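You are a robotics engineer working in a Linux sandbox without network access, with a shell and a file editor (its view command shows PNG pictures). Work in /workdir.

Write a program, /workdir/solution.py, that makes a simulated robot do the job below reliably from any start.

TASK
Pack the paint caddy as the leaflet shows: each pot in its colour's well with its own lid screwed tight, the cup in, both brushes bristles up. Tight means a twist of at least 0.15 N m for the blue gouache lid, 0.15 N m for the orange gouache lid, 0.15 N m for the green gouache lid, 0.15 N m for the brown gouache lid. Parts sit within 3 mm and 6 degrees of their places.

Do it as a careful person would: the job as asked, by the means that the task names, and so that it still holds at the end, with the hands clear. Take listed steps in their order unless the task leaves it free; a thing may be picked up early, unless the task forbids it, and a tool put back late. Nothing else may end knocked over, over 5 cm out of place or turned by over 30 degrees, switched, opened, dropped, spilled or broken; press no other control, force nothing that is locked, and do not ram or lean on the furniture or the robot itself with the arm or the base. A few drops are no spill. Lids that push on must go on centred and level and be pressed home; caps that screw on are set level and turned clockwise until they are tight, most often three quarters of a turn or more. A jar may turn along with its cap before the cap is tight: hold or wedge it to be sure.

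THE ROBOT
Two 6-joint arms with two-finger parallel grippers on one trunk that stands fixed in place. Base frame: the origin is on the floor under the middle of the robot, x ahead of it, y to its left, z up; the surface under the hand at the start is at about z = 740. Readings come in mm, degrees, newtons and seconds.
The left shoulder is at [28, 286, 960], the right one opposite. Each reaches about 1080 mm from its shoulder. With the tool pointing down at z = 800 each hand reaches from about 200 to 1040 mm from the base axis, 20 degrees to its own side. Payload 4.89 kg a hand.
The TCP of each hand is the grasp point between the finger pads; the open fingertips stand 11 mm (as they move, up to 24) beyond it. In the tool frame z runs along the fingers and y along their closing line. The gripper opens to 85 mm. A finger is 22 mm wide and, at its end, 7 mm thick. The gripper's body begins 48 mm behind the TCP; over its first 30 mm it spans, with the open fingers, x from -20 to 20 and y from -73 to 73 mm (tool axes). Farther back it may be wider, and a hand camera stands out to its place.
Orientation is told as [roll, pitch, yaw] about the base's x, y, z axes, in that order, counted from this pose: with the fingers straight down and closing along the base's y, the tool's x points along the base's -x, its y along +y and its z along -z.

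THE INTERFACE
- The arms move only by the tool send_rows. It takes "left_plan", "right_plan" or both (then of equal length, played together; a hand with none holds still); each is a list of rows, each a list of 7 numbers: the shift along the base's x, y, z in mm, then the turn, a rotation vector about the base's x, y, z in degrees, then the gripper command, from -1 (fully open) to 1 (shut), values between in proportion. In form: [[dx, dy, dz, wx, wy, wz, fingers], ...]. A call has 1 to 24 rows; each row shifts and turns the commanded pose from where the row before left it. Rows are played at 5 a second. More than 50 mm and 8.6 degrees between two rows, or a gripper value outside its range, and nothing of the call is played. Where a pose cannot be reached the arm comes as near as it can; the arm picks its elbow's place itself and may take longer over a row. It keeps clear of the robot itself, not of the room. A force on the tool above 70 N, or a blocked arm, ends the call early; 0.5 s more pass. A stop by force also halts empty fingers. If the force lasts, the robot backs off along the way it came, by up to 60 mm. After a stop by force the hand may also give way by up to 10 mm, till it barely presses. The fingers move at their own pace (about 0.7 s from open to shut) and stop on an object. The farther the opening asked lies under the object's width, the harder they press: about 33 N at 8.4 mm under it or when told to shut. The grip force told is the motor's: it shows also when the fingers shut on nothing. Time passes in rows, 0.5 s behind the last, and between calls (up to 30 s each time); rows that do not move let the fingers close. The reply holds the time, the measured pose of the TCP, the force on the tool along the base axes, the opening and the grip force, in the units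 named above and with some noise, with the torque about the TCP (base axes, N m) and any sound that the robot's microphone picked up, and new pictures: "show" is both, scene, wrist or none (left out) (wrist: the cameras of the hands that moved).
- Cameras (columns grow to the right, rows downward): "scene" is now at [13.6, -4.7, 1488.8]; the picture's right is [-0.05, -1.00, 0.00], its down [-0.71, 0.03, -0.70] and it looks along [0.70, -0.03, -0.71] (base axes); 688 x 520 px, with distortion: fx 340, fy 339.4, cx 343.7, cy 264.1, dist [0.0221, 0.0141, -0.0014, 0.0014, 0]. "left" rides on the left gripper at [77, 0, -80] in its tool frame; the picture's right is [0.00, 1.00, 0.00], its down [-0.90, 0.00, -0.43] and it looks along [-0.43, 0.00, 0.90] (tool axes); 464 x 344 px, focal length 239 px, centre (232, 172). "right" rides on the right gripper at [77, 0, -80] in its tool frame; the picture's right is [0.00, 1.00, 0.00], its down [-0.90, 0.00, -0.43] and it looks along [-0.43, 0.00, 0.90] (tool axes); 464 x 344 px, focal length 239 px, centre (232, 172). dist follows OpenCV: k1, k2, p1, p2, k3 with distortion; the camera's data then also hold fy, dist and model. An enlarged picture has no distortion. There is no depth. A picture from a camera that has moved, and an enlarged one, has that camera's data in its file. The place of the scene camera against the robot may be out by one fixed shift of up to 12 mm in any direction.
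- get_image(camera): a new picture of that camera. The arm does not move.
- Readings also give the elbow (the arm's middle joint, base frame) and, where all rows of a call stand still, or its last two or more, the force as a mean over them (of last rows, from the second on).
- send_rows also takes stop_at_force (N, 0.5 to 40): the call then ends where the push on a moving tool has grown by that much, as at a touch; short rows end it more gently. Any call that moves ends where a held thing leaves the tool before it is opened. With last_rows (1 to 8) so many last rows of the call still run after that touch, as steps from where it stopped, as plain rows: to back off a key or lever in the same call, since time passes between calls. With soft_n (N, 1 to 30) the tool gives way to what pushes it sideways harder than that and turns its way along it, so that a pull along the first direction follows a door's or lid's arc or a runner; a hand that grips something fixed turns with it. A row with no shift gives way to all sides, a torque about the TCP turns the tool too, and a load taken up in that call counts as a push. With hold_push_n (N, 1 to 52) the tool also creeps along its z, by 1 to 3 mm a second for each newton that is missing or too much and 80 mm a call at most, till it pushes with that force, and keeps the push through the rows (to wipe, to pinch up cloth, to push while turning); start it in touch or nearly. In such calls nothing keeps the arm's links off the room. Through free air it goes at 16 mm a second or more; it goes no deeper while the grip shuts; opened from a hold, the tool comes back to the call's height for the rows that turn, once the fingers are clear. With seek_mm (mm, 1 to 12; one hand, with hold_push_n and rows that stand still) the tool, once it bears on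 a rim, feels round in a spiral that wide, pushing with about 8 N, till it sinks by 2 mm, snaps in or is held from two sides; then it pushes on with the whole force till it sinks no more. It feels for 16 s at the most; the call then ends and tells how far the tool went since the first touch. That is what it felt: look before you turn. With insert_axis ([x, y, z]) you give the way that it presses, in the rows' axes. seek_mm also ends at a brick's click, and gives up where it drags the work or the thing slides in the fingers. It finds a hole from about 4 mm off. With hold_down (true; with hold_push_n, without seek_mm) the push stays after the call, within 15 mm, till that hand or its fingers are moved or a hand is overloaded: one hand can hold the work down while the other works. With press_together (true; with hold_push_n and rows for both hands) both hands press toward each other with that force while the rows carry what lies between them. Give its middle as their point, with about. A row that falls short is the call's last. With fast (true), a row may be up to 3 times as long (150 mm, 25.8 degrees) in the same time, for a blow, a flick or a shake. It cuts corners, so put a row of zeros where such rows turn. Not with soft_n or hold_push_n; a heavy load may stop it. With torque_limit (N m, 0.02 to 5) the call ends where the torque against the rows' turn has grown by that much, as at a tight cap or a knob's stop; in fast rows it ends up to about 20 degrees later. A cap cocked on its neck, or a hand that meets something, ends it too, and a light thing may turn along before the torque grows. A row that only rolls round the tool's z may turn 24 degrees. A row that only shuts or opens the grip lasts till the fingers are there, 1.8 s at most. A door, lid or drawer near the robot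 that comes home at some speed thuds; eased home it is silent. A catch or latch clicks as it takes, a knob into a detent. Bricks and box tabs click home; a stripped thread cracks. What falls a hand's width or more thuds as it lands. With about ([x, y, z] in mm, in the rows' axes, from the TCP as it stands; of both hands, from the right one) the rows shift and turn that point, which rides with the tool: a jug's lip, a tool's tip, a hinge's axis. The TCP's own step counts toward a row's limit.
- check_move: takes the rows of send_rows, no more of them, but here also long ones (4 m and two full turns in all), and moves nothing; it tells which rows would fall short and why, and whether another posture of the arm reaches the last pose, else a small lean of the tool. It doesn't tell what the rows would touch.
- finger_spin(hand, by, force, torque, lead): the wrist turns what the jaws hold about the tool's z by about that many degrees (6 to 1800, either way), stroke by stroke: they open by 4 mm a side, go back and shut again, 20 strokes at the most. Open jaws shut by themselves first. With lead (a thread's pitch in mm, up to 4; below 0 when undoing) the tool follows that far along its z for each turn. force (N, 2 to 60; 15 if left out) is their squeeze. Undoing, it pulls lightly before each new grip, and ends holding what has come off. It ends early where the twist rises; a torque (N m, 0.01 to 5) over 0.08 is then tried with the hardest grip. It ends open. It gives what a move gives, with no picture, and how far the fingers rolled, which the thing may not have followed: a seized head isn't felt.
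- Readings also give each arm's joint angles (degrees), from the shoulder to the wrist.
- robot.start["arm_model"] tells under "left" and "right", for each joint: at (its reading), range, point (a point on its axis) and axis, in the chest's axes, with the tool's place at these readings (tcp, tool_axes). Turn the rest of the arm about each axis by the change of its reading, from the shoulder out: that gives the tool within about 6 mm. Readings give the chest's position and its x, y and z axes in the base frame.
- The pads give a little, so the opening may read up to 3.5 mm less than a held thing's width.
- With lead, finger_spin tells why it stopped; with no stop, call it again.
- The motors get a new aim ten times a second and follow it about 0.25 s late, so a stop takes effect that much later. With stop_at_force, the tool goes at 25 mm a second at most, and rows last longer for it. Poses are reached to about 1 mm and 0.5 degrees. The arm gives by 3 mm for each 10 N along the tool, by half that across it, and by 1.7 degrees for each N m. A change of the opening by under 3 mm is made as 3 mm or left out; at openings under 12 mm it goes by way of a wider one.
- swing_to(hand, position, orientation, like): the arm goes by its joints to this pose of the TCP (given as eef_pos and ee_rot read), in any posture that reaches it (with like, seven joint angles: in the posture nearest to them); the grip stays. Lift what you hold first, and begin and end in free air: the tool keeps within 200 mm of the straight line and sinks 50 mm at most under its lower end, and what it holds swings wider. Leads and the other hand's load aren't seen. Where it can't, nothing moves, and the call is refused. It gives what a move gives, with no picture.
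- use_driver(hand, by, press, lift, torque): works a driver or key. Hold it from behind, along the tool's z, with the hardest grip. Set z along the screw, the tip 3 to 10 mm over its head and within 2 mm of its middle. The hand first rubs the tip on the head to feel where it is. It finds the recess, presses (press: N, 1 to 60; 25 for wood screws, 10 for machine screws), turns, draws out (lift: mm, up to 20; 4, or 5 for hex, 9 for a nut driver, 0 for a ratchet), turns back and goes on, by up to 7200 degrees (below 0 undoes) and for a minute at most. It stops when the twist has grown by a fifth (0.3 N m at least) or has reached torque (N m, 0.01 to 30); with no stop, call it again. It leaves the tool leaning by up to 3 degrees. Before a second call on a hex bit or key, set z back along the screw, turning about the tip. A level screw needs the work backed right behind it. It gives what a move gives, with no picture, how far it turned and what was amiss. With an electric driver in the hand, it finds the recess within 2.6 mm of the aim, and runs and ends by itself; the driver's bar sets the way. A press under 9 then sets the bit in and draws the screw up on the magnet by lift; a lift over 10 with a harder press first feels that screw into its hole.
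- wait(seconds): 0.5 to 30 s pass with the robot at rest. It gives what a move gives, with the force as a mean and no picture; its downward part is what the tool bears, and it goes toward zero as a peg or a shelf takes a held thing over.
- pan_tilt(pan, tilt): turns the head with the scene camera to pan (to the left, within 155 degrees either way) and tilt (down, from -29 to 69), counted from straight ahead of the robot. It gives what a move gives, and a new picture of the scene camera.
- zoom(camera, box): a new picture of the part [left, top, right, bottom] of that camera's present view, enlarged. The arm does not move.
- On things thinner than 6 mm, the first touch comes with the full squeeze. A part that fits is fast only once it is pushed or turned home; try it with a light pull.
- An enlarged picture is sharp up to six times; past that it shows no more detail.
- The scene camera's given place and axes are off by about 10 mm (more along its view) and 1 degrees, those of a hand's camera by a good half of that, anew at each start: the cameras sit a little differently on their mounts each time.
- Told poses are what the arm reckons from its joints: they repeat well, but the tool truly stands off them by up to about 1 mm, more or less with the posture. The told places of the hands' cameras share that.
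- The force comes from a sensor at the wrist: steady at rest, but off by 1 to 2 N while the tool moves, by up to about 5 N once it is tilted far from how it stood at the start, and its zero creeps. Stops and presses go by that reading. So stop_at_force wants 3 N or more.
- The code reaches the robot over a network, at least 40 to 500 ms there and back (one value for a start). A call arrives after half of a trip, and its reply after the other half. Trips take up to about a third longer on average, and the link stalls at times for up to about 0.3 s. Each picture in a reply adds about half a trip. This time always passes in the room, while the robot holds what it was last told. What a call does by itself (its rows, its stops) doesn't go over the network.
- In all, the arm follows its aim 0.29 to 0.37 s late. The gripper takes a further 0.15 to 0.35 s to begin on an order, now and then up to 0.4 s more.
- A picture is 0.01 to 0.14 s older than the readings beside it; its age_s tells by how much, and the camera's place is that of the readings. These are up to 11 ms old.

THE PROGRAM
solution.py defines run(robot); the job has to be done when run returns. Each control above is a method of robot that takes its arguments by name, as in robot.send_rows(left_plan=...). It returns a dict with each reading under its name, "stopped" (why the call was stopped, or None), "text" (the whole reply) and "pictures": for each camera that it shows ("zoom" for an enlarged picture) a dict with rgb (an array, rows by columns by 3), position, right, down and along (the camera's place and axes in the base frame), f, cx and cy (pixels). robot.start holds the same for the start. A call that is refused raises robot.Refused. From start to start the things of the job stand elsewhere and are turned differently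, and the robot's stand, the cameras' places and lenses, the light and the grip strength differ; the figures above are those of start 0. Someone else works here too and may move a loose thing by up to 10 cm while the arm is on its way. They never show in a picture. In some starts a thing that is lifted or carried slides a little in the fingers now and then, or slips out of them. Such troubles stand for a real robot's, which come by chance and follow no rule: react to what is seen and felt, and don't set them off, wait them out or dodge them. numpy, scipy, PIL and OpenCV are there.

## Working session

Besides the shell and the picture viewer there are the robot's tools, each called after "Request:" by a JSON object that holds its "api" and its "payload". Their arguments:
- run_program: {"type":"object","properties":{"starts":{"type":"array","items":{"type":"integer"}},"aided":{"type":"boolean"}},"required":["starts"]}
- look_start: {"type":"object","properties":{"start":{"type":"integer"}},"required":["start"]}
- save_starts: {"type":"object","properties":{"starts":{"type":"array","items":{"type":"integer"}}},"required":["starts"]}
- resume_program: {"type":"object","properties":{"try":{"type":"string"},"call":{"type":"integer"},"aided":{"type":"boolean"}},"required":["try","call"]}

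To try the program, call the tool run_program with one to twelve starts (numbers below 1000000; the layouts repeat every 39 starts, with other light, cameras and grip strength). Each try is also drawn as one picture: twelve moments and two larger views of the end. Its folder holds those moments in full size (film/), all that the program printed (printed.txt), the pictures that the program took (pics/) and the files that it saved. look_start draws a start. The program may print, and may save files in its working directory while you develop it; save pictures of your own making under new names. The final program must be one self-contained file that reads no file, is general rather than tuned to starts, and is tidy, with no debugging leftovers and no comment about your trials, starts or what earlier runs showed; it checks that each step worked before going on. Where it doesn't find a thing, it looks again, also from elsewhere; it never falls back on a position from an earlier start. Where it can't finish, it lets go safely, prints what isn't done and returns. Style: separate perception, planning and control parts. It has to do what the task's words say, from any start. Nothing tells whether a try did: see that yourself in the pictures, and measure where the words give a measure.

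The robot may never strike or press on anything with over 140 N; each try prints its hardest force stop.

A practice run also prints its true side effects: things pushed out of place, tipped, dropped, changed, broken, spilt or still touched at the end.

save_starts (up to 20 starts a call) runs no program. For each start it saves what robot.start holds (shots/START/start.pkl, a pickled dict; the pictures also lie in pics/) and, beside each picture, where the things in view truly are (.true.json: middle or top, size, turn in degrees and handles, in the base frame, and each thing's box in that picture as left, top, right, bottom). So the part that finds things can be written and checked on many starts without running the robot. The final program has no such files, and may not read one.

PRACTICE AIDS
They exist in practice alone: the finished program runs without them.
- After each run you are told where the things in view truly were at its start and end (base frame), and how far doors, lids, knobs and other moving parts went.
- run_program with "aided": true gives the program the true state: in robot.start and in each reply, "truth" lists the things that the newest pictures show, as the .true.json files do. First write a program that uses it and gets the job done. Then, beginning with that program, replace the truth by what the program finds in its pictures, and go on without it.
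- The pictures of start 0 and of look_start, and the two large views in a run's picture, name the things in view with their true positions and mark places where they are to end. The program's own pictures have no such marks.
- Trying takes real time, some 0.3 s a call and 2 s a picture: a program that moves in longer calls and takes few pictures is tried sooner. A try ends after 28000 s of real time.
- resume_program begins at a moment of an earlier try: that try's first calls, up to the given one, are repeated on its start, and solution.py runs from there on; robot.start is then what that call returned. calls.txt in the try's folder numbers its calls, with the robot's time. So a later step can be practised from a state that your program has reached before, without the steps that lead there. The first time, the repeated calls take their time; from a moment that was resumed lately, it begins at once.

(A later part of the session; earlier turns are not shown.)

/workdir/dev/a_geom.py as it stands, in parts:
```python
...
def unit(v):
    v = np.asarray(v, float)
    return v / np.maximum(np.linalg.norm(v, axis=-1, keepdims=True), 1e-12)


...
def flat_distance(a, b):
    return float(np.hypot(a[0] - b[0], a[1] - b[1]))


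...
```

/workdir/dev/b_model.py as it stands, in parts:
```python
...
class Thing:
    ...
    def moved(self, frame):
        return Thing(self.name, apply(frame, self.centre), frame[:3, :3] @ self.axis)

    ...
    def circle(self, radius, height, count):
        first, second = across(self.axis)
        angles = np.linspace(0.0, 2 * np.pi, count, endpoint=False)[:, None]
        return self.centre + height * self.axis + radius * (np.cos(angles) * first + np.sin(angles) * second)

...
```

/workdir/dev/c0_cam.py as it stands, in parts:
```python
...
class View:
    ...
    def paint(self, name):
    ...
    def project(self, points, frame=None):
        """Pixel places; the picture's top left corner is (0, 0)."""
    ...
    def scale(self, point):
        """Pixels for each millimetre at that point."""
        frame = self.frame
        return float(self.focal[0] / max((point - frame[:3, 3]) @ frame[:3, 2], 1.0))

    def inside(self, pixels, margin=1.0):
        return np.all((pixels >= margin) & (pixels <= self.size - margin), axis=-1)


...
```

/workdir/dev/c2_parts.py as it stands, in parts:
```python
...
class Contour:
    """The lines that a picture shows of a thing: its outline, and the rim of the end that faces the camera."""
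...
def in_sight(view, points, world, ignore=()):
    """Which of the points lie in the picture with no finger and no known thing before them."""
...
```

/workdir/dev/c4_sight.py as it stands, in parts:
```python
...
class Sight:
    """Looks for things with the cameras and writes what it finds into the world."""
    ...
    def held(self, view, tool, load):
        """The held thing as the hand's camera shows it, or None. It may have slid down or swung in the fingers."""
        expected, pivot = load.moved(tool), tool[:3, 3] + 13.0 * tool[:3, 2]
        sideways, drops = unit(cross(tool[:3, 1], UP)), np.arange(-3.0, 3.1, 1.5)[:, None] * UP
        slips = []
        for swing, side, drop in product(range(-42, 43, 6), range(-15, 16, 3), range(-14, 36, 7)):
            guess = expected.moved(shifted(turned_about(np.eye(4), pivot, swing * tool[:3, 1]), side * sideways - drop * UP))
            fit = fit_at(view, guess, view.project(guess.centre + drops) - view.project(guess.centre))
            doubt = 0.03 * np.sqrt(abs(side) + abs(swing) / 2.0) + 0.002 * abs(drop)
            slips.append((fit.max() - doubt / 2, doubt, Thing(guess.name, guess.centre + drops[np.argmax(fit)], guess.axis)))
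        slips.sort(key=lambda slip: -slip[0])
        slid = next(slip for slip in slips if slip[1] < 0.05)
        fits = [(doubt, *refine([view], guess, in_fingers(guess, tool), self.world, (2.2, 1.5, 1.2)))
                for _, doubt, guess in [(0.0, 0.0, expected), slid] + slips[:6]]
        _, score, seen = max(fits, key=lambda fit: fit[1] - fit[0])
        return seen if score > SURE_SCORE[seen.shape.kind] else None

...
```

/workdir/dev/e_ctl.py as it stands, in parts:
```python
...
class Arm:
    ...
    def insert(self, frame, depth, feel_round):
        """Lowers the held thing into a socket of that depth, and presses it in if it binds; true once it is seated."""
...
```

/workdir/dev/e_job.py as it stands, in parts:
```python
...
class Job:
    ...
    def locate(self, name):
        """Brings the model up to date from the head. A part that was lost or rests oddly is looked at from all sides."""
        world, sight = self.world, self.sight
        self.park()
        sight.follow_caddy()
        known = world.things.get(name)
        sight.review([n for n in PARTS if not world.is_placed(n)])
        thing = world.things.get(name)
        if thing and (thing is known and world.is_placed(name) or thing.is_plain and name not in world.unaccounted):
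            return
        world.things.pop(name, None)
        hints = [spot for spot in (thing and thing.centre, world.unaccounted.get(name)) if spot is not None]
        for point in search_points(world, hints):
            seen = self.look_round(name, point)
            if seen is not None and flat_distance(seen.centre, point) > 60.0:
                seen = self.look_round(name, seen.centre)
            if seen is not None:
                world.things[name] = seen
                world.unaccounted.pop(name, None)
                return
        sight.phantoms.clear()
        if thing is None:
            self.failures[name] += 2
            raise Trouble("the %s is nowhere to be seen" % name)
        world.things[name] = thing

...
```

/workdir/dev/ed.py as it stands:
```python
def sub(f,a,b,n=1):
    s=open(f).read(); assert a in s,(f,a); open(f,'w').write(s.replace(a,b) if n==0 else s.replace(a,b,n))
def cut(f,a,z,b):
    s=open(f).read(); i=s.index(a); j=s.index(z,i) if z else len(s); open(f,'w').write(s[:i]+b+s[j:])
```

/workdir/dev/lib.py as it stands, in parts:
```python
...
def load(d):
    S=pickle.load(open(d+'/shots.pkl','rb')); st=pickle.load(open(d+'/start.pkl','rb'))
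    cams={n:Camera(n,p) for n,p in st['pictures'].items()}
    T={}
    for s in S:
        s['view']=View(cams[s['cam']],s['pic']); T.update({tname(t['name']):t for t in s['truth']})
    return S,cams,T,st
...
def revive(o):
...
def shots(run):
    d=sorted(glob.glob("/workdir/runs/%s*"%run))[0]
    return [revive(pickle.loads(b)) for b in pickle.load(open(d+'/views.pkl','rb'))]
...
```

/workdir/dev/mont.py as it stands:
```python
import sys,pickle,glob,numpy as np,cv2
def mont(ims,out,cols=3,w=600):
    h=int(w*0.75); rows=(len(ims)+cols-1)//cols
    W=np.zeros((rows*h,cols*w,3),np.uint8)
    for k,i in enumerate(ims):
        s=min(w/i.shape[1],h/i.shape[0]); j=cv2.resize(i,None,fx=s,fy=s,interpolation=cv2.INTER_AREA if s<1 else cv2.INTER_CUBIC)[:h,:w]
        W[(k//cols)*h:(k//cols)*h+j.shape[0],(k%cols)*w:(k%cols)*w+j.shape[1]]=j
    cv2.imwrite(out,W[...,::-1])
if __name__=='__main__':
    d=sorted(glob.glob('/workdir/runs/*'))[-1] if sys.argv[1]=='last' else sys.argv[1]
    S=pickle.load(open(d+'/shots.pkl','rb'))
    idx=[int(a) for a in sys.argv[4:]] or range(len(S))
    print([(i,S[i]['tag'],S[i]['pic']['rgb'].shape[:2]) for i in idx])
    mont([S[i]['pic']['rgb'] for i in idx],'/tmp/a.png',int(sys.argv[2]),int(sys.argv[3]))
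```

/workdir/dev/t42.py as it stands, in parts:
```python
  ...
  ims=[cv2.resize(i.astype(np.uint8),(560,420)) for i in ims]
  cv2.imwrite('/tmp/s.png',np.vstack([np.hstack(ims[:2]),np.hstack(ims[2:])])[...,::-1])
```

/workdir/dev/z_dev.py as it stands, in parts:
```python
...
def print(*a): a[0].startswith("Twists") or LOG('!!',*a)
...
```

```bash
cd /workdir/dev; python3 lg.py 033_start208 033_start211 033_start3 | cut -c1-150; python3 lg.py 033_start204 | grep -v "examine cup None\|survey \['cup'\]" | cut -c1-150 | head -50
```

```text
== 033_start208  474 1008 !! The caddy is packed. | grip 43 turns 533+20 542+13 565+23 531+26
 92 151 look green pot r None
 92 151 !! Trouble: the green pot may not be where it seemed to be
 113 192 held [-0.3 -0.3 0.3 5.8 0. ] slip [ 0.4 -1.3 0.4 5.4]
 115 194 held [-0.9 -0.9 0.4 1.2 6. ] slip [-0.9 0.1 0.4 1. ]
 279 581 lower short 2.5 F [-0.8 0.8 0.1]
 369 773 held [-1.6 -0.4 3.4 95.6 90. ] slip [-1.1 -0.5 3.1 6. ]
 369 773 !! Trouble: the thin brush can't be set down as it is held
 392 826 held [ 0.3 0.1 -2.1 6.4 0. ] slip [ 0.6 -0.1 -0.1 6.4]
 394 828 held [ 0.3 -0.1 -2.8 0.7 6. ] slip [ 0.2 0.1 -1. 0.4]
 396 834 lower short 26.2 F [0.4 0.3 1.7]
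 399 841 insert False [ 1.2 0.5 26. ]
 402 844 held [ 0.1 0.4 -3.6 0.3 8. ] slip [ 0. 0.4 -0.8 0.6]
 404 850 lower short 25.4 F [1.5 0. 0.9]
 407 857 insert False [ 0.6 1.3 25.2]
 410 860 held [-2.3 -1.1 0.2 0.4 9. ] slip [-2.5 -1.5 4.3 0.3]
 412 866 lower short 29.8 F [-0.5 -0.6 0.7]
 415 888 seek: clock: 888.3
 416 889 insert False [ 0. 0.7 26.2]
 419 893 held [-2.7 -1.8 -3.4 0.4 12. ] slip [ 0.3 -0.2 -0.6 0.6]
 421 898 lower short 26.2 F [-0.2 0.4 0.5]
 424 921 seek: clock: 920.8
 425 922 insert False [ 1.4 2.8 22.4]
 426 924 !! Trouble: the thin brush does not go in
== 033_start211  414  864 !! The caddy is packed. | grip 42 turns 533+21 543+26 548+16 528+22
 44 64 !! Trouble: the left hand did not arrive (stopped in row 11 (left hand): the held thing left the tool; the commanded pose is now the measured o
 52 70 survey ['brown pot'] missing [] ('brown pot', [-12.0, 3.0, 6.0, 90.0, 66.0])
 58 87 examine brown pot [-3.1 -4.2 -2.5 45.8 66. ]
 60 103 look brown pot l None
 60 103 !! Trouble: the brown pot may not be where it seemed to be
 67 107 survey ['brown pot'] missing [] ('brown pot', [-12.0, 3.0, 6.0, 90.0, 66.0])
 298 634 lower short 2.3 F [-0.3 0.2 -1. ]
 386 820 held [-1.8 0.6 3.1 95.9 90. ] slip [-1.4 0.4 2.7 6. ]
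 388 822 held [-2.4 -0. 2.8 90.2 84. ] slip [-0.5 -0.4 0.1 0.1]
== 033_start307  366  810 !! The caddy is packed. | grip 44 turns 551+12 546+31 541+16 546+15
 349 780 held [ 0.5 -0.4 -0.1 0.6 1. ] slip [ 0.3 -0.3 3.3 0.4]
 363 796 is_at thin brush s None score 0.23
== 033_start313  372  936 !! The caddy is packed. | grip 38 turns 531+29 534+29 539+13 531+17
 344 883 held [-1.3 -0.2 3.4 96.6 90. ] slip [-1.2 -0.2 2.6 6.6]
 346 886 held [-1.4 -0. 3.1 90.4 84. ] slip [-0.4 0.2 -0. 0.2]
== 033_start331  395  821 !! The caddy is packed. | grip 42 turns 555+5 569+15 552+21 553+25
 42 54 look brown pot l None
 42 54 !! Trouble: the brown pot may not be where it seemed to be
 96 163 held [-0.2 1.1 -1.3 0.5 0. ] slip [ 0.4 0.2 -5.4 0.5]
 242 496 is_at orange lid r [-0.1 -1.3 1.7 6.6 0. ] score 0.53
 279 586 socket [-2.2 -0.7 0.1]
 286 601 is_at green lid r [ 0.7 -1.9 1.6 6.3 0. ] score 0.58
== 033_start364  379  888 !! The caddy is packed. | grip 22 turns 534+24 545+5 594+11 527+22
 351 838 held [-1.3 -0.4 2.6 96.5 90. ] slip [-1. -0.1 2.8 6.4]
 353 841 held [-1.9 -0.3 2.9 89.8 84. ] slip [-0.2 -0. -0.3 0. ]
== 033_start204 1439 4485 !! Not done: cup | grip 26 turns 529+36+35+3 572+12 542+19 559+15
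 47 82 held [ 0.4 0.7 -0.5 0.9 0. ] slip [ 1.2 0.5 -2.6 0.8]
 99 196 lower short 43.8 F [-0.5 -0.6 0.5]
 99 196 insert False [ 0.5 1. 43.8]
 101 200 !! Trouble: the green pot slipped out
 305 702 look green lid r None
 305 702 !! Trouble: the green lid may not be where it seemed to be
 367 858 !! Trouble: the left hand did not arrive (stopped in row 9 (left hand): the held thing left the tool; the commanded pose is now the measured 
 525 1403 look cup r None
 525 1403 !! Trouble: the cup may not be where it seemed to be
 540 1432 examine cup [ -67.3 -252.1 90.3 38.7 90. ]
 600 1652 examine cup [ -36.7 -257.7 77.3 96.3 90. ]
 688 1979 look cup r None
 694 1991 !! Trouble: the fingers missed the cup
 709 2018 examine cup [-96.4 79.8 88. 90. 90. ]
 716 2044 !! Trouble: no grasp on the cup
 716 2044 !! Trouble: the cup may not be where it seemed to be
 791 2293 examine cup [ -35.5 -258.5 84.5 29.9 90. ]
 872 2592 look cup r None
 872 2592 !! Trouble: the cup may not be where it seemed to be
 886 2620 examine cup [ -67.5 -252. 90.5 38.8 90. ]
 960 2890 examine cup [ -35.3 -258.5 84.5 30.2 90. ]
1034 3168 look cup r None
1040 3181 !! Trouble: the fingers missed the cup
1108 3404 examine cup [ -35.1 -258.5 84.4 30.3 90. ]
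1195 3729 look cup l None
1195 3729 !! Trouble: the cup may not be where it seemed to be
1210 3758 examine cup [ -66.4 -252.3 89.8 38.8 90. ]
1223 3805 examine cup [-92.1 80.9 85.1 90. 90. ]
1310 4131 examine cup [ -35.5 -258.7 84.7 30.3 90. ]
1363 4328 look cup r None
1369 4340 !! Trouble: the fingers missed the cup
1397 4400 held [ 0.2 0. -0.4 0.6 1. ] slip [0.1 0.3 3. 0.4]
1414 4438 held [-2.4 0.3 2.5 94.8 90. ] slip [-1.6 0.1 2.3 5.1]
1416 4445 lower short 2.2 F [0.7 0.3 0.5]
1439 4485 !! Not done: cup
```

```bash
cd /workdir/dev && cat > t46.py <<'E'
from lib import *
ims=[]
for a in sys.argv[1:]:
  run,ns=a.split(':'); S=shots(run)
  for n in ns.split(','):
    for s in [s for s in S if s['n']==int(n)]:
        v=s['view']; t=s['thing']; c=v.project(t.centre+(-12*t.axis if 'brush' in t.name else 0)); h=60*v.scale(t.centre); k=160/h
        M=np.array([[k,0,160-c[0]*k],[0,k,160-c[1]*k]]); im=cv2.warpAffine(v.rgb,M,(320,320),flags=cv2.INTER_CUBIC)
        pm=cv2.warpAffine(np.dstack([v.paint(t.colour)*255]*3).astype(np.uint8),M,(320,320))
        for th,col in((t,(0,0,255)),(s['seen'],(255,0,255))):
            if th is None: continue
            ct=Contour(v,th,50); ok=in_sight(v,ct.model,s['world'],(th.name,))
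            for p in ct.pixels[ok]:
                for i in (im,pm): cv2.circle(i,tuple(int(x) for x in M@[p[0]-.5,p[1]-.5,1]),1,col,-1)
        cv2.putText(im,run[-3:]+' '+n,(3,14),0,.5,(255,255,0),1); ims+=[im,pm]
while len(ims)%4: ims.append(np.zeros_like(ims[0]))
cv2.imwrite('/tmp/s.png',np.vstack([np.hstack(ims[i:i+4]) for i in range(0,len(ims),4)])[...,::-1])
E
python3 t46.py 033_start208:369,392,394,113 033_start211:386 033_start364:351
```

```text
(no output)
```

View /tmp/s.png

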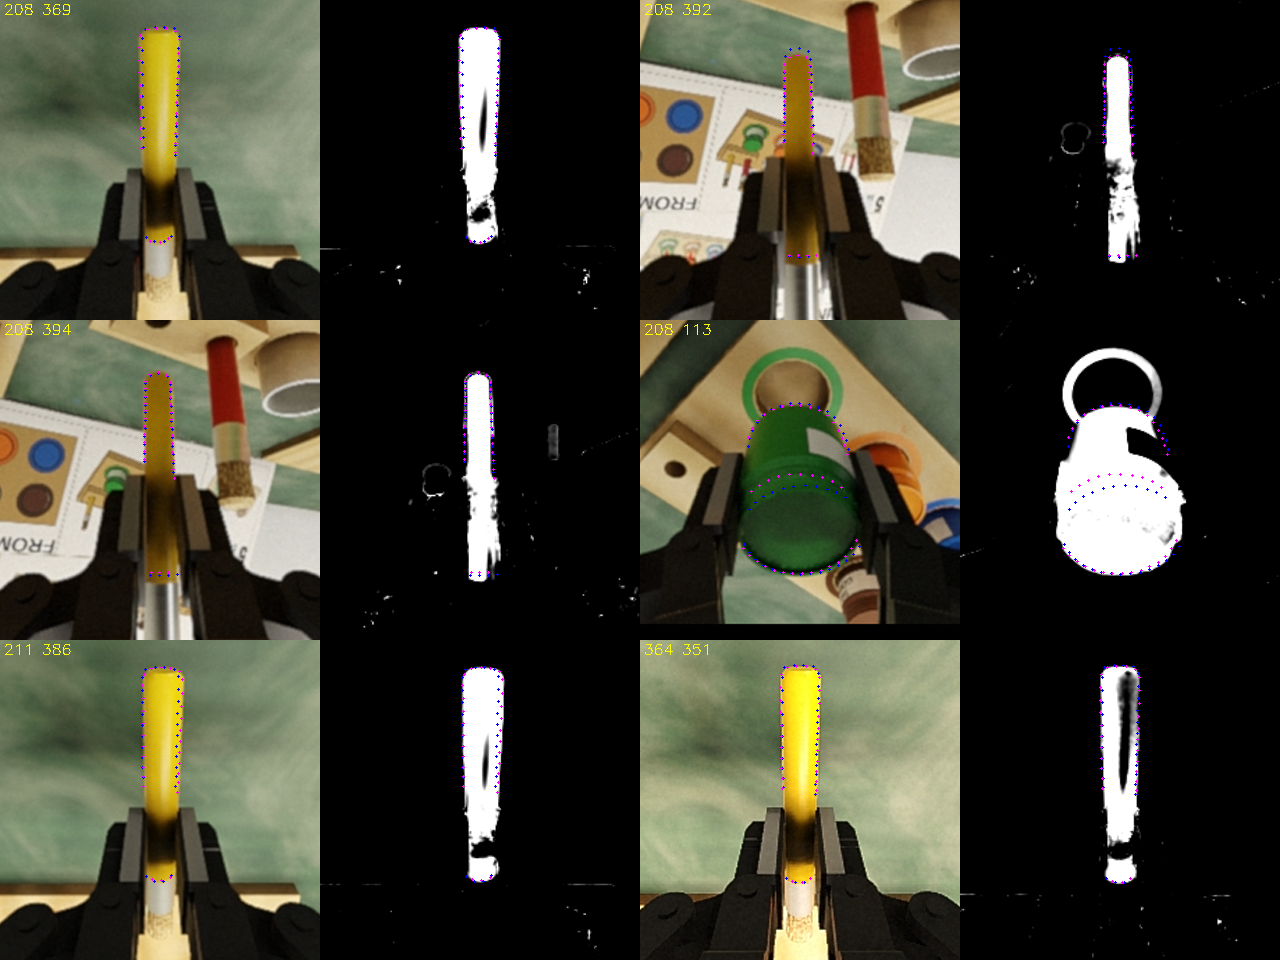

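```bash
cd /workdir/dev && cat > t47.py <<'E'
import pickle,glob,numpy as np,collections
out=[];n=collections.Counter();H=[]
for d in sorted(glob.glob('/workdir/runs/0[123]*/views.pkl')):
    if int(d.split('/')[-2][:3])<15: continue
    try: raw=pickle.load(open(d,'rb'))
    except Exception: continue
    for b in raw:
        s=pickle.loads(b)
        if s['tag']!='held': continue
        t=s['thing']; q=s['T'].get(t['name']); 
        if not q: continue
        s['run']=d.split('/')[-2]; H.append(pickle.dumps(s))
        tl=lambda t: np.degrees(np.arccos(np.clip(t['axis'][2],-1,1)))
        e=tl(t); e2=tl(s['seen']) if s['seen'] else -99; k=t['name'].split()[-1]; n[k]+=1
        f=lambda a: min(a,180-a)
        sl=np.array(q['centre'])-t['centre']
        if abs(f(e)-f(q['tilt']))>2.5 or abs(f(e2)-f(q['tilt']))>2.5 or np.linalg.norm(sl[:2])>3: out.append('%s %d %s exp %.0f true %.0f seen %.0f d%s'%(s['run'].replace('_start','/'),s['n'],t['name'],e,q['tilt'],e2,np.round(sl).astype(int).tolist()))
pickle.dump(H,open('/tmp/held.pkl','wb'))
print(n); print('\n'.join(out))
E
timeout 550 python3 t47.py
```

```text
Counter({'lid': 248, 'pot': 198, 'brush': 138, 'cup': 68})
015/2 127 orange pot exp 0 true 25 seen 0 d[14, 6, -9]
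015/2 134 orange pot exp 0 true 11 seen -99 d[17, 4, 5]
015/2 141 orange pot exp 0 true 2 seen -99 d[17, 4, 5]
015/2 148 orange pot exp 0 true 1 seen -99 d[17, 4, 5]
015/2 155 orange pot exp 0 true 2 seen -99 d[17, 9, 5]
015/2 521 thin brush exp 0 true 0 seen -99 d[0, 0, 0]
015/4 286 cup exp 0 true 0 seen 3 d[0, 0, 0]
015/4 366 thin brush exp 0 true 0 seen -99 d[0, 0, 1]
015/5 374 thin brush exp 0 true 0 seen -99 d[0, 0, 1]
016/0 412 green lid exp 0 true 4 seen 0 d[3, 1, -4]
016/0 784 cup exp 0 true 0 seen 3 d[1, 1, 1]
016/0 862 cup exp 0 true 8 seen 5 d[-1, 0, 2]
016/0 967 cup exp 0 true 3 seen 0 d[-1, 0, 1]
016/0 1027 cup exp 0 true 7 seen 6 d[0, 0, 0]
016/0 1088 cup exp 0 true 3 seen 6 d[0, 0, 0]
016/0 1090 cup exp 0 true 3 seen 0 d[0, 0, -1]
016/11 531 thick brush exp 90 true 91 seen -99 d[0, 0, -1]
016/8 425 green lid exp 0 true 175 seen 5 d[-1, 0, 0]
016/8 427 green lid exp 0 true 177 seen 0 d[0, 1, -2]
016/8 1041 cup exp 0 true 4 seen 1 d[3, 0, -2]
017/5 277 orange lid exp 0 true 5 seen 5 d[0, 1, 1]
017/5 416 thin brush exp 90 true 90 seen 101 d[0, 0, -1]
017/5 418 thin brush exp 90 true 79 seen 85 d[-2, 0, 2]
017/5 420 thin brush exp 90 true 84 seen 90 d[-2, 0, -3]
017/81 340 cup exp 0 true 0 seen 3 d[1, 0, 0]
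017/92 361 thin brush exp 90 true 90 seen 84 d[-4, 0, -1]
020/80 71 blue pot exp 0 true 2 seen 0 d[3, 2, -8]
020/80 418 thin brush exp 90 true 91 seen 90 d[-4, 1, 0]
020/81 107 orange pot exp 0 true 6 seen 1 d[-1, 1, 1]
020/81 131 green pot exp 90 true 93 seen 94 d[0, 0, -1]
020/89 314 cup exp 0 true 0 seen 3 d[0, 0, 0]
021/0 646 cup exp 0 true 0 seen 3 d[1, 1, 0]
021/17 407 thin brush exp 90 true 89 seen 95 d[0, 0, 0]
021/17 409 thin brush exp 90 true 85 seen 91 d[-2, -1, -2]
021/8 510 green lid exp 0 true 1 seen 1 d[3, 1, -3]
021/8 1309 thin brush exp 90 true 90 seen 90 d[-4, 0, 1]
023/12 187 green pot exp 0 true 4 seen 0 d[3, 2, 0]
023/12 550 cup exp 0 true 0 seen 3 d[0, 1, 0]
023/6 448 cup exp 0 true 0 seen 3 d[0, 0, 0]
023/8 346 orange lid exp 90 true 107 seen 90 d[-6, -1, -3]
023/8 407 green lid exp 0 true 1 seen 6 d[0, 0, -1]
023/8 410 green lid exp 90 true 84 seen 84 d[-2, 2, -1]
023/8 621 thick brush exp 0 true 4 seen 1 d[0, 0, 2]
024/2 97 brown pot exp 0 true 0 seen -99 d[2, 0, -29]
024/2 524 thin brush exp 90 true 90 seen 95 d[1, 0, 1]
033/204 1414 thin brush exp 90 true 90 seen 95 d[1, 0, 0]
033/208 113 green pot exp 0 true 0 seen 6 d[1, -1, 0]
033/208 115 green pot exp 0 true 6 seen 1 d[0, 1, 0]
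033/208 369 thin brush exp 90 true 90 seen 96 d[1, 0, 0]
033/208 392 thin brush exp 0 true 0 seen 6 d[0, 0, 2]
033/208 394 thin brush exp 0 true 6 seen 1 d[0, 0, 2]
033/208 402 thin brush exp 0 true 8 seen 0 d[0, 0, 3]
033/208 410 thin brush exp 0 true 9 seen 0 d[0, 0, 4]
033/208 419 thin brush exp 0 true 12 seen 0 d[3, 2, 3]
033/211 386 thin brush exp 90 true 90 seen 96 d[0, 0, 0]
033/211 388 thin brush exp 90 true 84 seen 90 d[2, 0, -3]
033/313 344 thin brush exp 90 true 90 seen 97 d[0, 0, -1]
033/313 346 thin brush exp 90 true 84 seen 90 d[1, 0, -3]
033/331 323 cup exp 0 true 0 seen 3 d[0, 0, 0]
033/364 305 cup exp 0 true 0 seen 3 d[0, 0, 0]
033/364 351 thin brush exp 90 true 90 seen 96 d[0, 0, 0]
033/364 353 thin brush exp 90 true 84 seen 90 d[2, 0, -3]
```

```bash
cd /workdir/dev && python3 - <<'E'
import sys; sys.path.insert(0,'.')
from ed import *
sub('c4_sight.py','''        slips = []
        for swing''','''        slips, rarity = [], 4.0 if load.shape.kind == "brush" else 1.0  # a brush's small swings hardly show
        for swing''')
sub('c4_sight.py','abs(side) + abs(swing) / 2.0)','abs(side) + rarity * abs(swing))')
E
cat > t48.py <<'E'
from lib import *
H=pickle.load(open('/tmp/held.pkl','rb')); part=int(sys.argv[1]); kinds=sys.argv[2].split(',')
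f=lambda a:min(a,180-a); n=0
H=[b for b in H if pickle.loads(b)['thing']['name'].split()[-1] in kinds][part::2]
for b in H:
    s=revive(pickle.loads(b)); v=s['view']; tool=v.hand.tool; load=s['thing'].moved(np.linalg.inv(tool)); q=s['T'][load.name]
    if abs(f(s['thing'].tilt)-f(q['tilt']))>2.5 and 'brush' in load.name: continue
    s['world'].__dict__.setdefault('unaccounted',{})
    r=Sight(None,s['world']).held(v,tool,load); n+=1
    e=lambda t: None if t is None else np.round(np.append(t.centre-q['centre'],f(t.tilt)-f(q['tilt']))).astype(int).tolist()
    a,b=e(s['seen']),e(r); lim=4 if 'brush' in load.name else 3
    if a is None or b is None or max(map(abs,a))>lim or max(map(abs,b))>lim: print(s['run'].replace('_start','/'),s['n'],load.name,'exp',e(s['thing']),'was',a,'now',b,flush=True)
print('n',n)
E
export OMP_NUM_THREADS=1; for p in 0 1; do timeout 560 python3 -u t48.py $p brush,pot,lid,cup > /tmp/h$p.txt 2>&1 & done; wait; sort /tmp/h0.txt /tmp/h1.txt | tr -d ','
```

```text
015/11 81 orange pot exp [0 0 4 0] was [-1 1 4 0] now [1 0 -1 2]
015/2 127 orange pot exp [-14 -6 9 -25] was [-16 -7 -5 -25] now [1 3 4 19]
015/2 134 orange pot exp [-17 -4 -5 -11] was None now [6 3 4 31]
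015/2 141 orange pot exp [-17 -4 -5 -2] was None now [-1 0 -1 3]
015/2 148 orange pot exp [-17 -4 -5 -1] was None now [-2 -1 0 5]
015/2 155 orange pot exp [-17 -9 -5 -2] was None now [-6 -3 4 12]
015/2 488 thin brush exp [-1 0 -3 0] was [-2 0 -3 0] now [8 0 -5 -1]
015/2 521 thin brush exp [0 0 0 0] was None now [0 0 0 1]
015/4 353 thin brush exp [0 0 0 0] was [1 0 1 -1] now [1 0 5 0]
015/4 366 thin brush exp [0 0 -1 0] was None now [0 1 -1 1]
015/5 361 thin brush exp [0 0 0 0] was [1 0 1 -1] now [2 0 5 0]
015/5 374 thin brush exp [0 0 -1 0] was None now [0 0 -1 1]
016/0 1027 cup exp [0 0 0 -7] was [0 -1 1 -1] now [1 1 -2 -5]
016/0 412 green lid exp [-3 -1 4 -4] was [0 -1 -1 -4] now [0 -1 -1 -4]
016/11 531 thick brush exp [0 0 1 1] was None now None
016/8 425 green lid exp [1 0 0 -5] was [0 0 1 0] now [1 0 0 -4]
017/107 420 thin brush exp [1 0 0 0] was [2 1 0 -1] now [3 1 6 0]
017/114 363 thin brush exp [0 0 0 1] was [1 1 1 0] now [1 1 5 1]
017/5 416 thin brush exp [0 0 1 0] was [3 0 -1 -11] now [1 0 6 0]
017/92 361 thin brush exp [4 0 1 0] was [3 1 5 -6] now [10 0 -6 0]
020/107 420 thin brush exp [1 0 0 1] was [2 1 1 0] now [3 1 7 1]
020/80 418 thin brush exp [4 -1 0 1] was [8 -1 -4 1] now [8 -1 -4 1]
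020/81 107 orange pot exp [1 -1 -1 -6] was [-2 1 0 -5] now [-2 1 0 -5]
021/0 698 thin brush exp [2 0 0 0] was [1 1 5 0] now [1 1 5 0]
021/17 407 thin brush exp [0 0 0 1] was [2 1 2 -4] now [1 1 6 1]
023/12 187 green pot exp [-3 -2 0 -4] was [0 -1 2 -4] now [0 -1 2 -4]
023/8 346 orange lid exp [6 1 3 17] was [3 0 0 17] now [3 0 0 17]
023/8 407 green lid exp [0 0 1 -1] was [0 2 -1 5] now [0 2 -1 5]
024/2 102 brown pot exp [-1 0 28 -1] was [-1 0 34 -1] now [0 0 -1 0]
024/2 107 brown pot exp [0 0 34 -2] was [0 0 35 -2] now [0 0 -1 0]
024/2 524 thin brush exp [-1 0 -1 0] was [-2 1 3 -5] now [-1 1 0 -1]
024/2 97 brown pot exp [-2 0 29 0] was None now [1 0 -2 0]
033/204 1414 thin brush exp [-1 0 0 0] was [-2 0 3 -5] now [-1 1 0 -1]
033/208 113 green pot exp [-1 1 0 0] was [0 0 0 6] now [1 1 -1 0]
033/208 115 green pot exp [0 -1 0 -6] was [-1 -1 0 -5] now [-1 -1 0 -5]
033/208 369 thin brush exp [-1 0 0 0] was [-2 0 3 -6] now [-1 -1 7 0]
033/208 392 thin brush exp [0 0 -2 0] was [0 0 -2 6] now [1 0 0 1]
033/211 386 thin brush exp [0 0 0 0] was [-2 1 3 -6] now [-2 1 3 -6]
033/307 337 thin brush exp [-1 0 0 0] was [-1 -1 1 -1] now [-2 -1 5 0]
033/313 344 thin brush exp [0 0 1 0] was [-1 0 3 -7] now [-1 0 8 0]
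033/364 351 thin brush exp [0 0 0 0] was [-1 0 3 -6] now [0 0 0 -1]
n 319
n 322
```

```bash
cd /workdir/dev && python3 - <<'E'
import sys; sys.path.insert(0,'.')
from ed import *
sub('c4_sight.py','''        sideways, drops = unit(''','''        if load.shape.kind == "brush" and expected.tilt > 45.0:  # from above, its height and slant don't show
            return None
        sideways, drops = unit(''')
E
sed -e 's/  */ /g' ../runs/033_start204/log.txt | awk '($1>=88 && $1<=125) || ($1>=360 && $1<=545)' | cut -c1-130 | head -70
cat > t49.py <<'E'
from lib import *
S=[s for s in shots('033_start204') if s['tag']=='examine' and s['name']=='cup' and s['n']<530]
print(S[0]['world'].leaflet_foot,S[0]['world'].far_wall); c=np.array([1077,16,762.]); ims=[]
for s in S:
    v=s['view']; p=v.project(c)
    if v.inside(p,5) and len(ims)<16 and flat_distance(s['point'],c)<190:
        h=70*v.scale(c); k=120/h; M=np.array([[k,0,120-p[0]*k],[0,k,120-p[1]*k]]); im=cv2.warpAffine(v.rgb,M,(240,240),flags=cv2.INTER_CUBIC)
        pm=cv2.warpAffine(np.dstack([v.paint('white')*255]*3).astype(np.uint8),M,(240,240))
        cv2.putText(im,'%d %s'%(s['n'],v.camera.name),(3,14),0,.5,(255,0,255),1); ims+=[im,pm]; print(s['n'],s['point'],s['T']['cup']['centre'])
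while len(ims)%4: ims.append(np.zeros_like(ims[0]))
cv2.imwrite('/tmp/s.png',np.vstack([np.hstack(ims[i:i+4]) for i in range(0,len(ims),4)])[...,::-1])
E
python3 t49.py
```

```text
 92 180 look green pot r [-0.6 0.3 0.3 0. 0. ]
 96 189 picked green pot w 41.2 f 26 lean 0
 98 193 held [-0.3 1.3 -1.2 0.5 0. ] slip [ 0.2 0.9 -1.5 0.6]
 98 193 socket [-0.4 -0.1 0.2]
 99 196 lower short 43.8 F [-0.5 -0.6 0.5]
 99 196 insert False [ 0.5 1. 43.8]
 101 200 !! Trouble: the green pot slipped out
 108 206 survey ['green pot'] missing []
 114 226 examine green pot [-0.2 0.5 0. 0. 0. ]
 120 238 look brown lid r [-0.1 0.7 0.6 0. 0. ]
 124 247 picked brown lid w 45.2 f 26 lean 16
 362 846 look cup l [-0.3 0.8 -0. 0. 0. ]
 366 855 picked cup w 42.8 f 17 lean 24
 367 858 STOP stopped in row 9 (left hand): the held thing left the tool; the commanded pose is now the measured one
 367 858 !! Trouble: the left hand did not arrive (stopped in row 9 (left hand): the held thing left the tool; the commanded pose 
 377 866 survey ['cup'] missing [] ('cup', [-187.0, -180.0, 20.0, 90.0, 90.0])
 383 890 examine cup None
 390 914 examine cup [-1. -0.8 0. 90. 90. ]
 397 941 examine cup None
 404 967 examine cup [-0.9 -0.9 0. 90. 90. ]
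 411 995 examine cup None
 418 1020 examine cup None
 424 1040 examine cup None
 431 1066 examine cup None
 437 1086 examine cup None
 444 1113 examine cup None
 451 1140 examine cup None
 457 1160 examine cup None
 464 1185 examine cup None
 471 1210 examine cup None
 478 1235 examine cup None
 484 1256 examine cup None
 492 1283 examine cup None
 499 1303 examine cup None
 507 1327 examine cup None
 513 1342 examine cup None
 519 1362 examine cup None
 523 1377 examine cup None
 525 1403 look cup r None
 525 1403 !! Trouble: the cup may not be where it seemed to be
 534 1408 survey ['cup'] missing [] ('cup', [-187.0, -178.0, 20.0, 90.0, 90.0])
 540 1432 examine cup [ -67.3 -252.1 90.3 38.7 90. ]
[1088.  -76.] 1289.0
390 [963.     9.45 765.  ] [1077.0, 16.0, 762.0]
390 [963.     9.45 765.  ] [1077.0, 16.0, 762.0]
390 [963.     9.45 765.  ] [1077.0, 16.0, 762.0]
397 [1075.99   15.16  765.  ] [1077.0, 16.0, 762.0]
397 [1075.99   15.16  765.  ] [1077.0, 16.0, 762.0]
397 [1075.99   15.16  765.  ] [1077.0, 16.0, 762.0]
404 [1008.   36.  765.] [1077.0, 16.0, 762.0]
404 [1008.   36.  765.] [1077.0, 16.0, 762.0]
```

View /tmp/s.png

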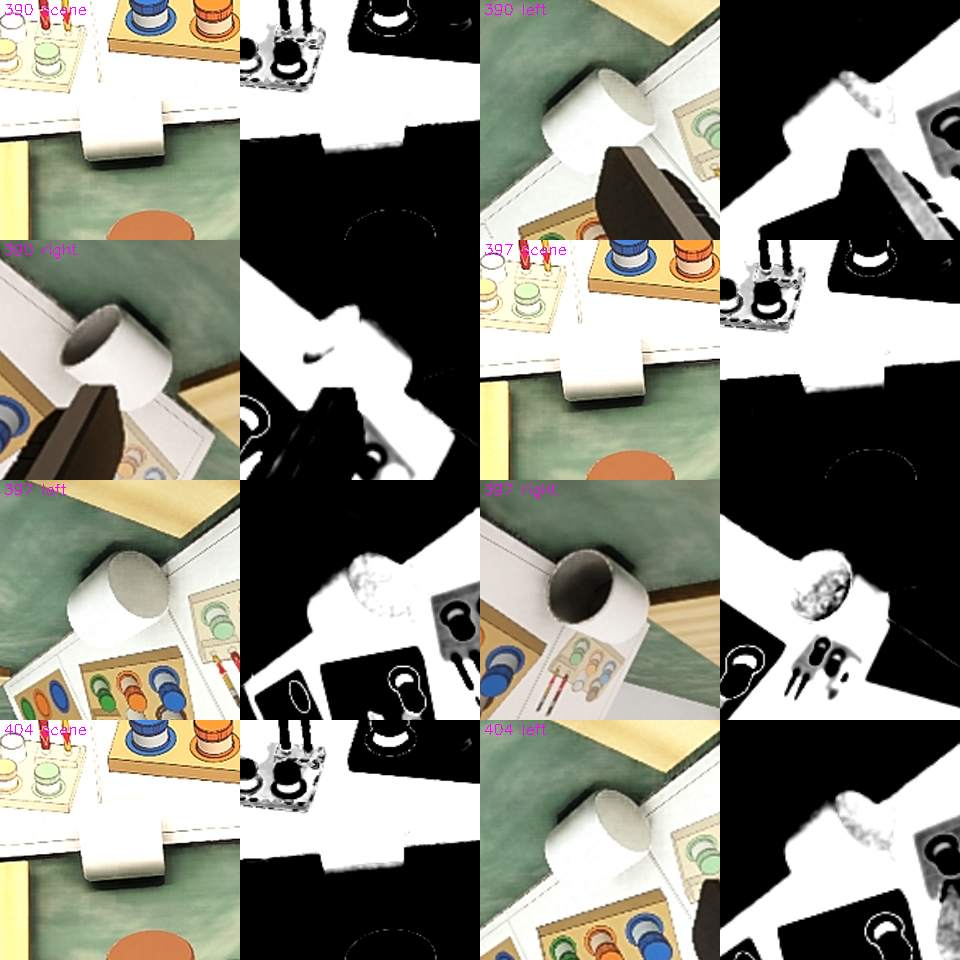

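```bash
cd /workdir/dev; wc -l *.py | tail -70; cat build.sh
```

```text
    62 c3_bench.py
   172 c4_sight.py
    42 collect.py
   381 d_plan.py
    19 e1.py
    17 e2.py
     6 e3.py
     9 e4.py
   190 e_ctl.py
   392 e_job.py
     4 ed.py
    28 lg.py
    21 lg2.py
    77 lib.py
    17 m1.py
    29 m2.py
    14 mont.py
     4 sh.py
    13 t1.py
    16 t10.py
    10 t11.py
    33 t12.py
    16 t13.py
    28 t14.py
    24 t15.py
    14 t16.py
    10 t2.py
     8 t20.py
    17 t21.py
    10 t22.py
    11 t23.py
    12 t24.py
    25 t25.py
     8 t26.py
    12 t27.py
    20 t28.py
     9 t29.py
    10 t3.py
    10 t30.py
    11 t31.py
    35 t32.py
    19 t33.py
    11 t34.py
     5 t35.py
    17 t36.py
     7 t37.py
    24 t4.py
     9 t40.py
    15 t41.py
    16 t42.py
    17 t43.py
    17 t44.py
    17 t45.py
    17 t46.py
    19 t47.py
    13 t48.py
    11 t49.py
    23 t5.py
     6 t6.py
    15 t7.py
    47 t8.py
    12 t9.py
     7 truth.py
    17 unused.py
    19 x1.py
    45 x_lib.py
    11 z_cock.py
    67 z_dev.py
    24 z_drop.py
  3470 total
#!/bin/bash
cd /workdir/dev; cat $(ls [a-e]*_*.py | LC_ALL=C sort) $* > ../solution.py; python3 -m py_compile ../solution.py && wc -l ../solution.py
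```

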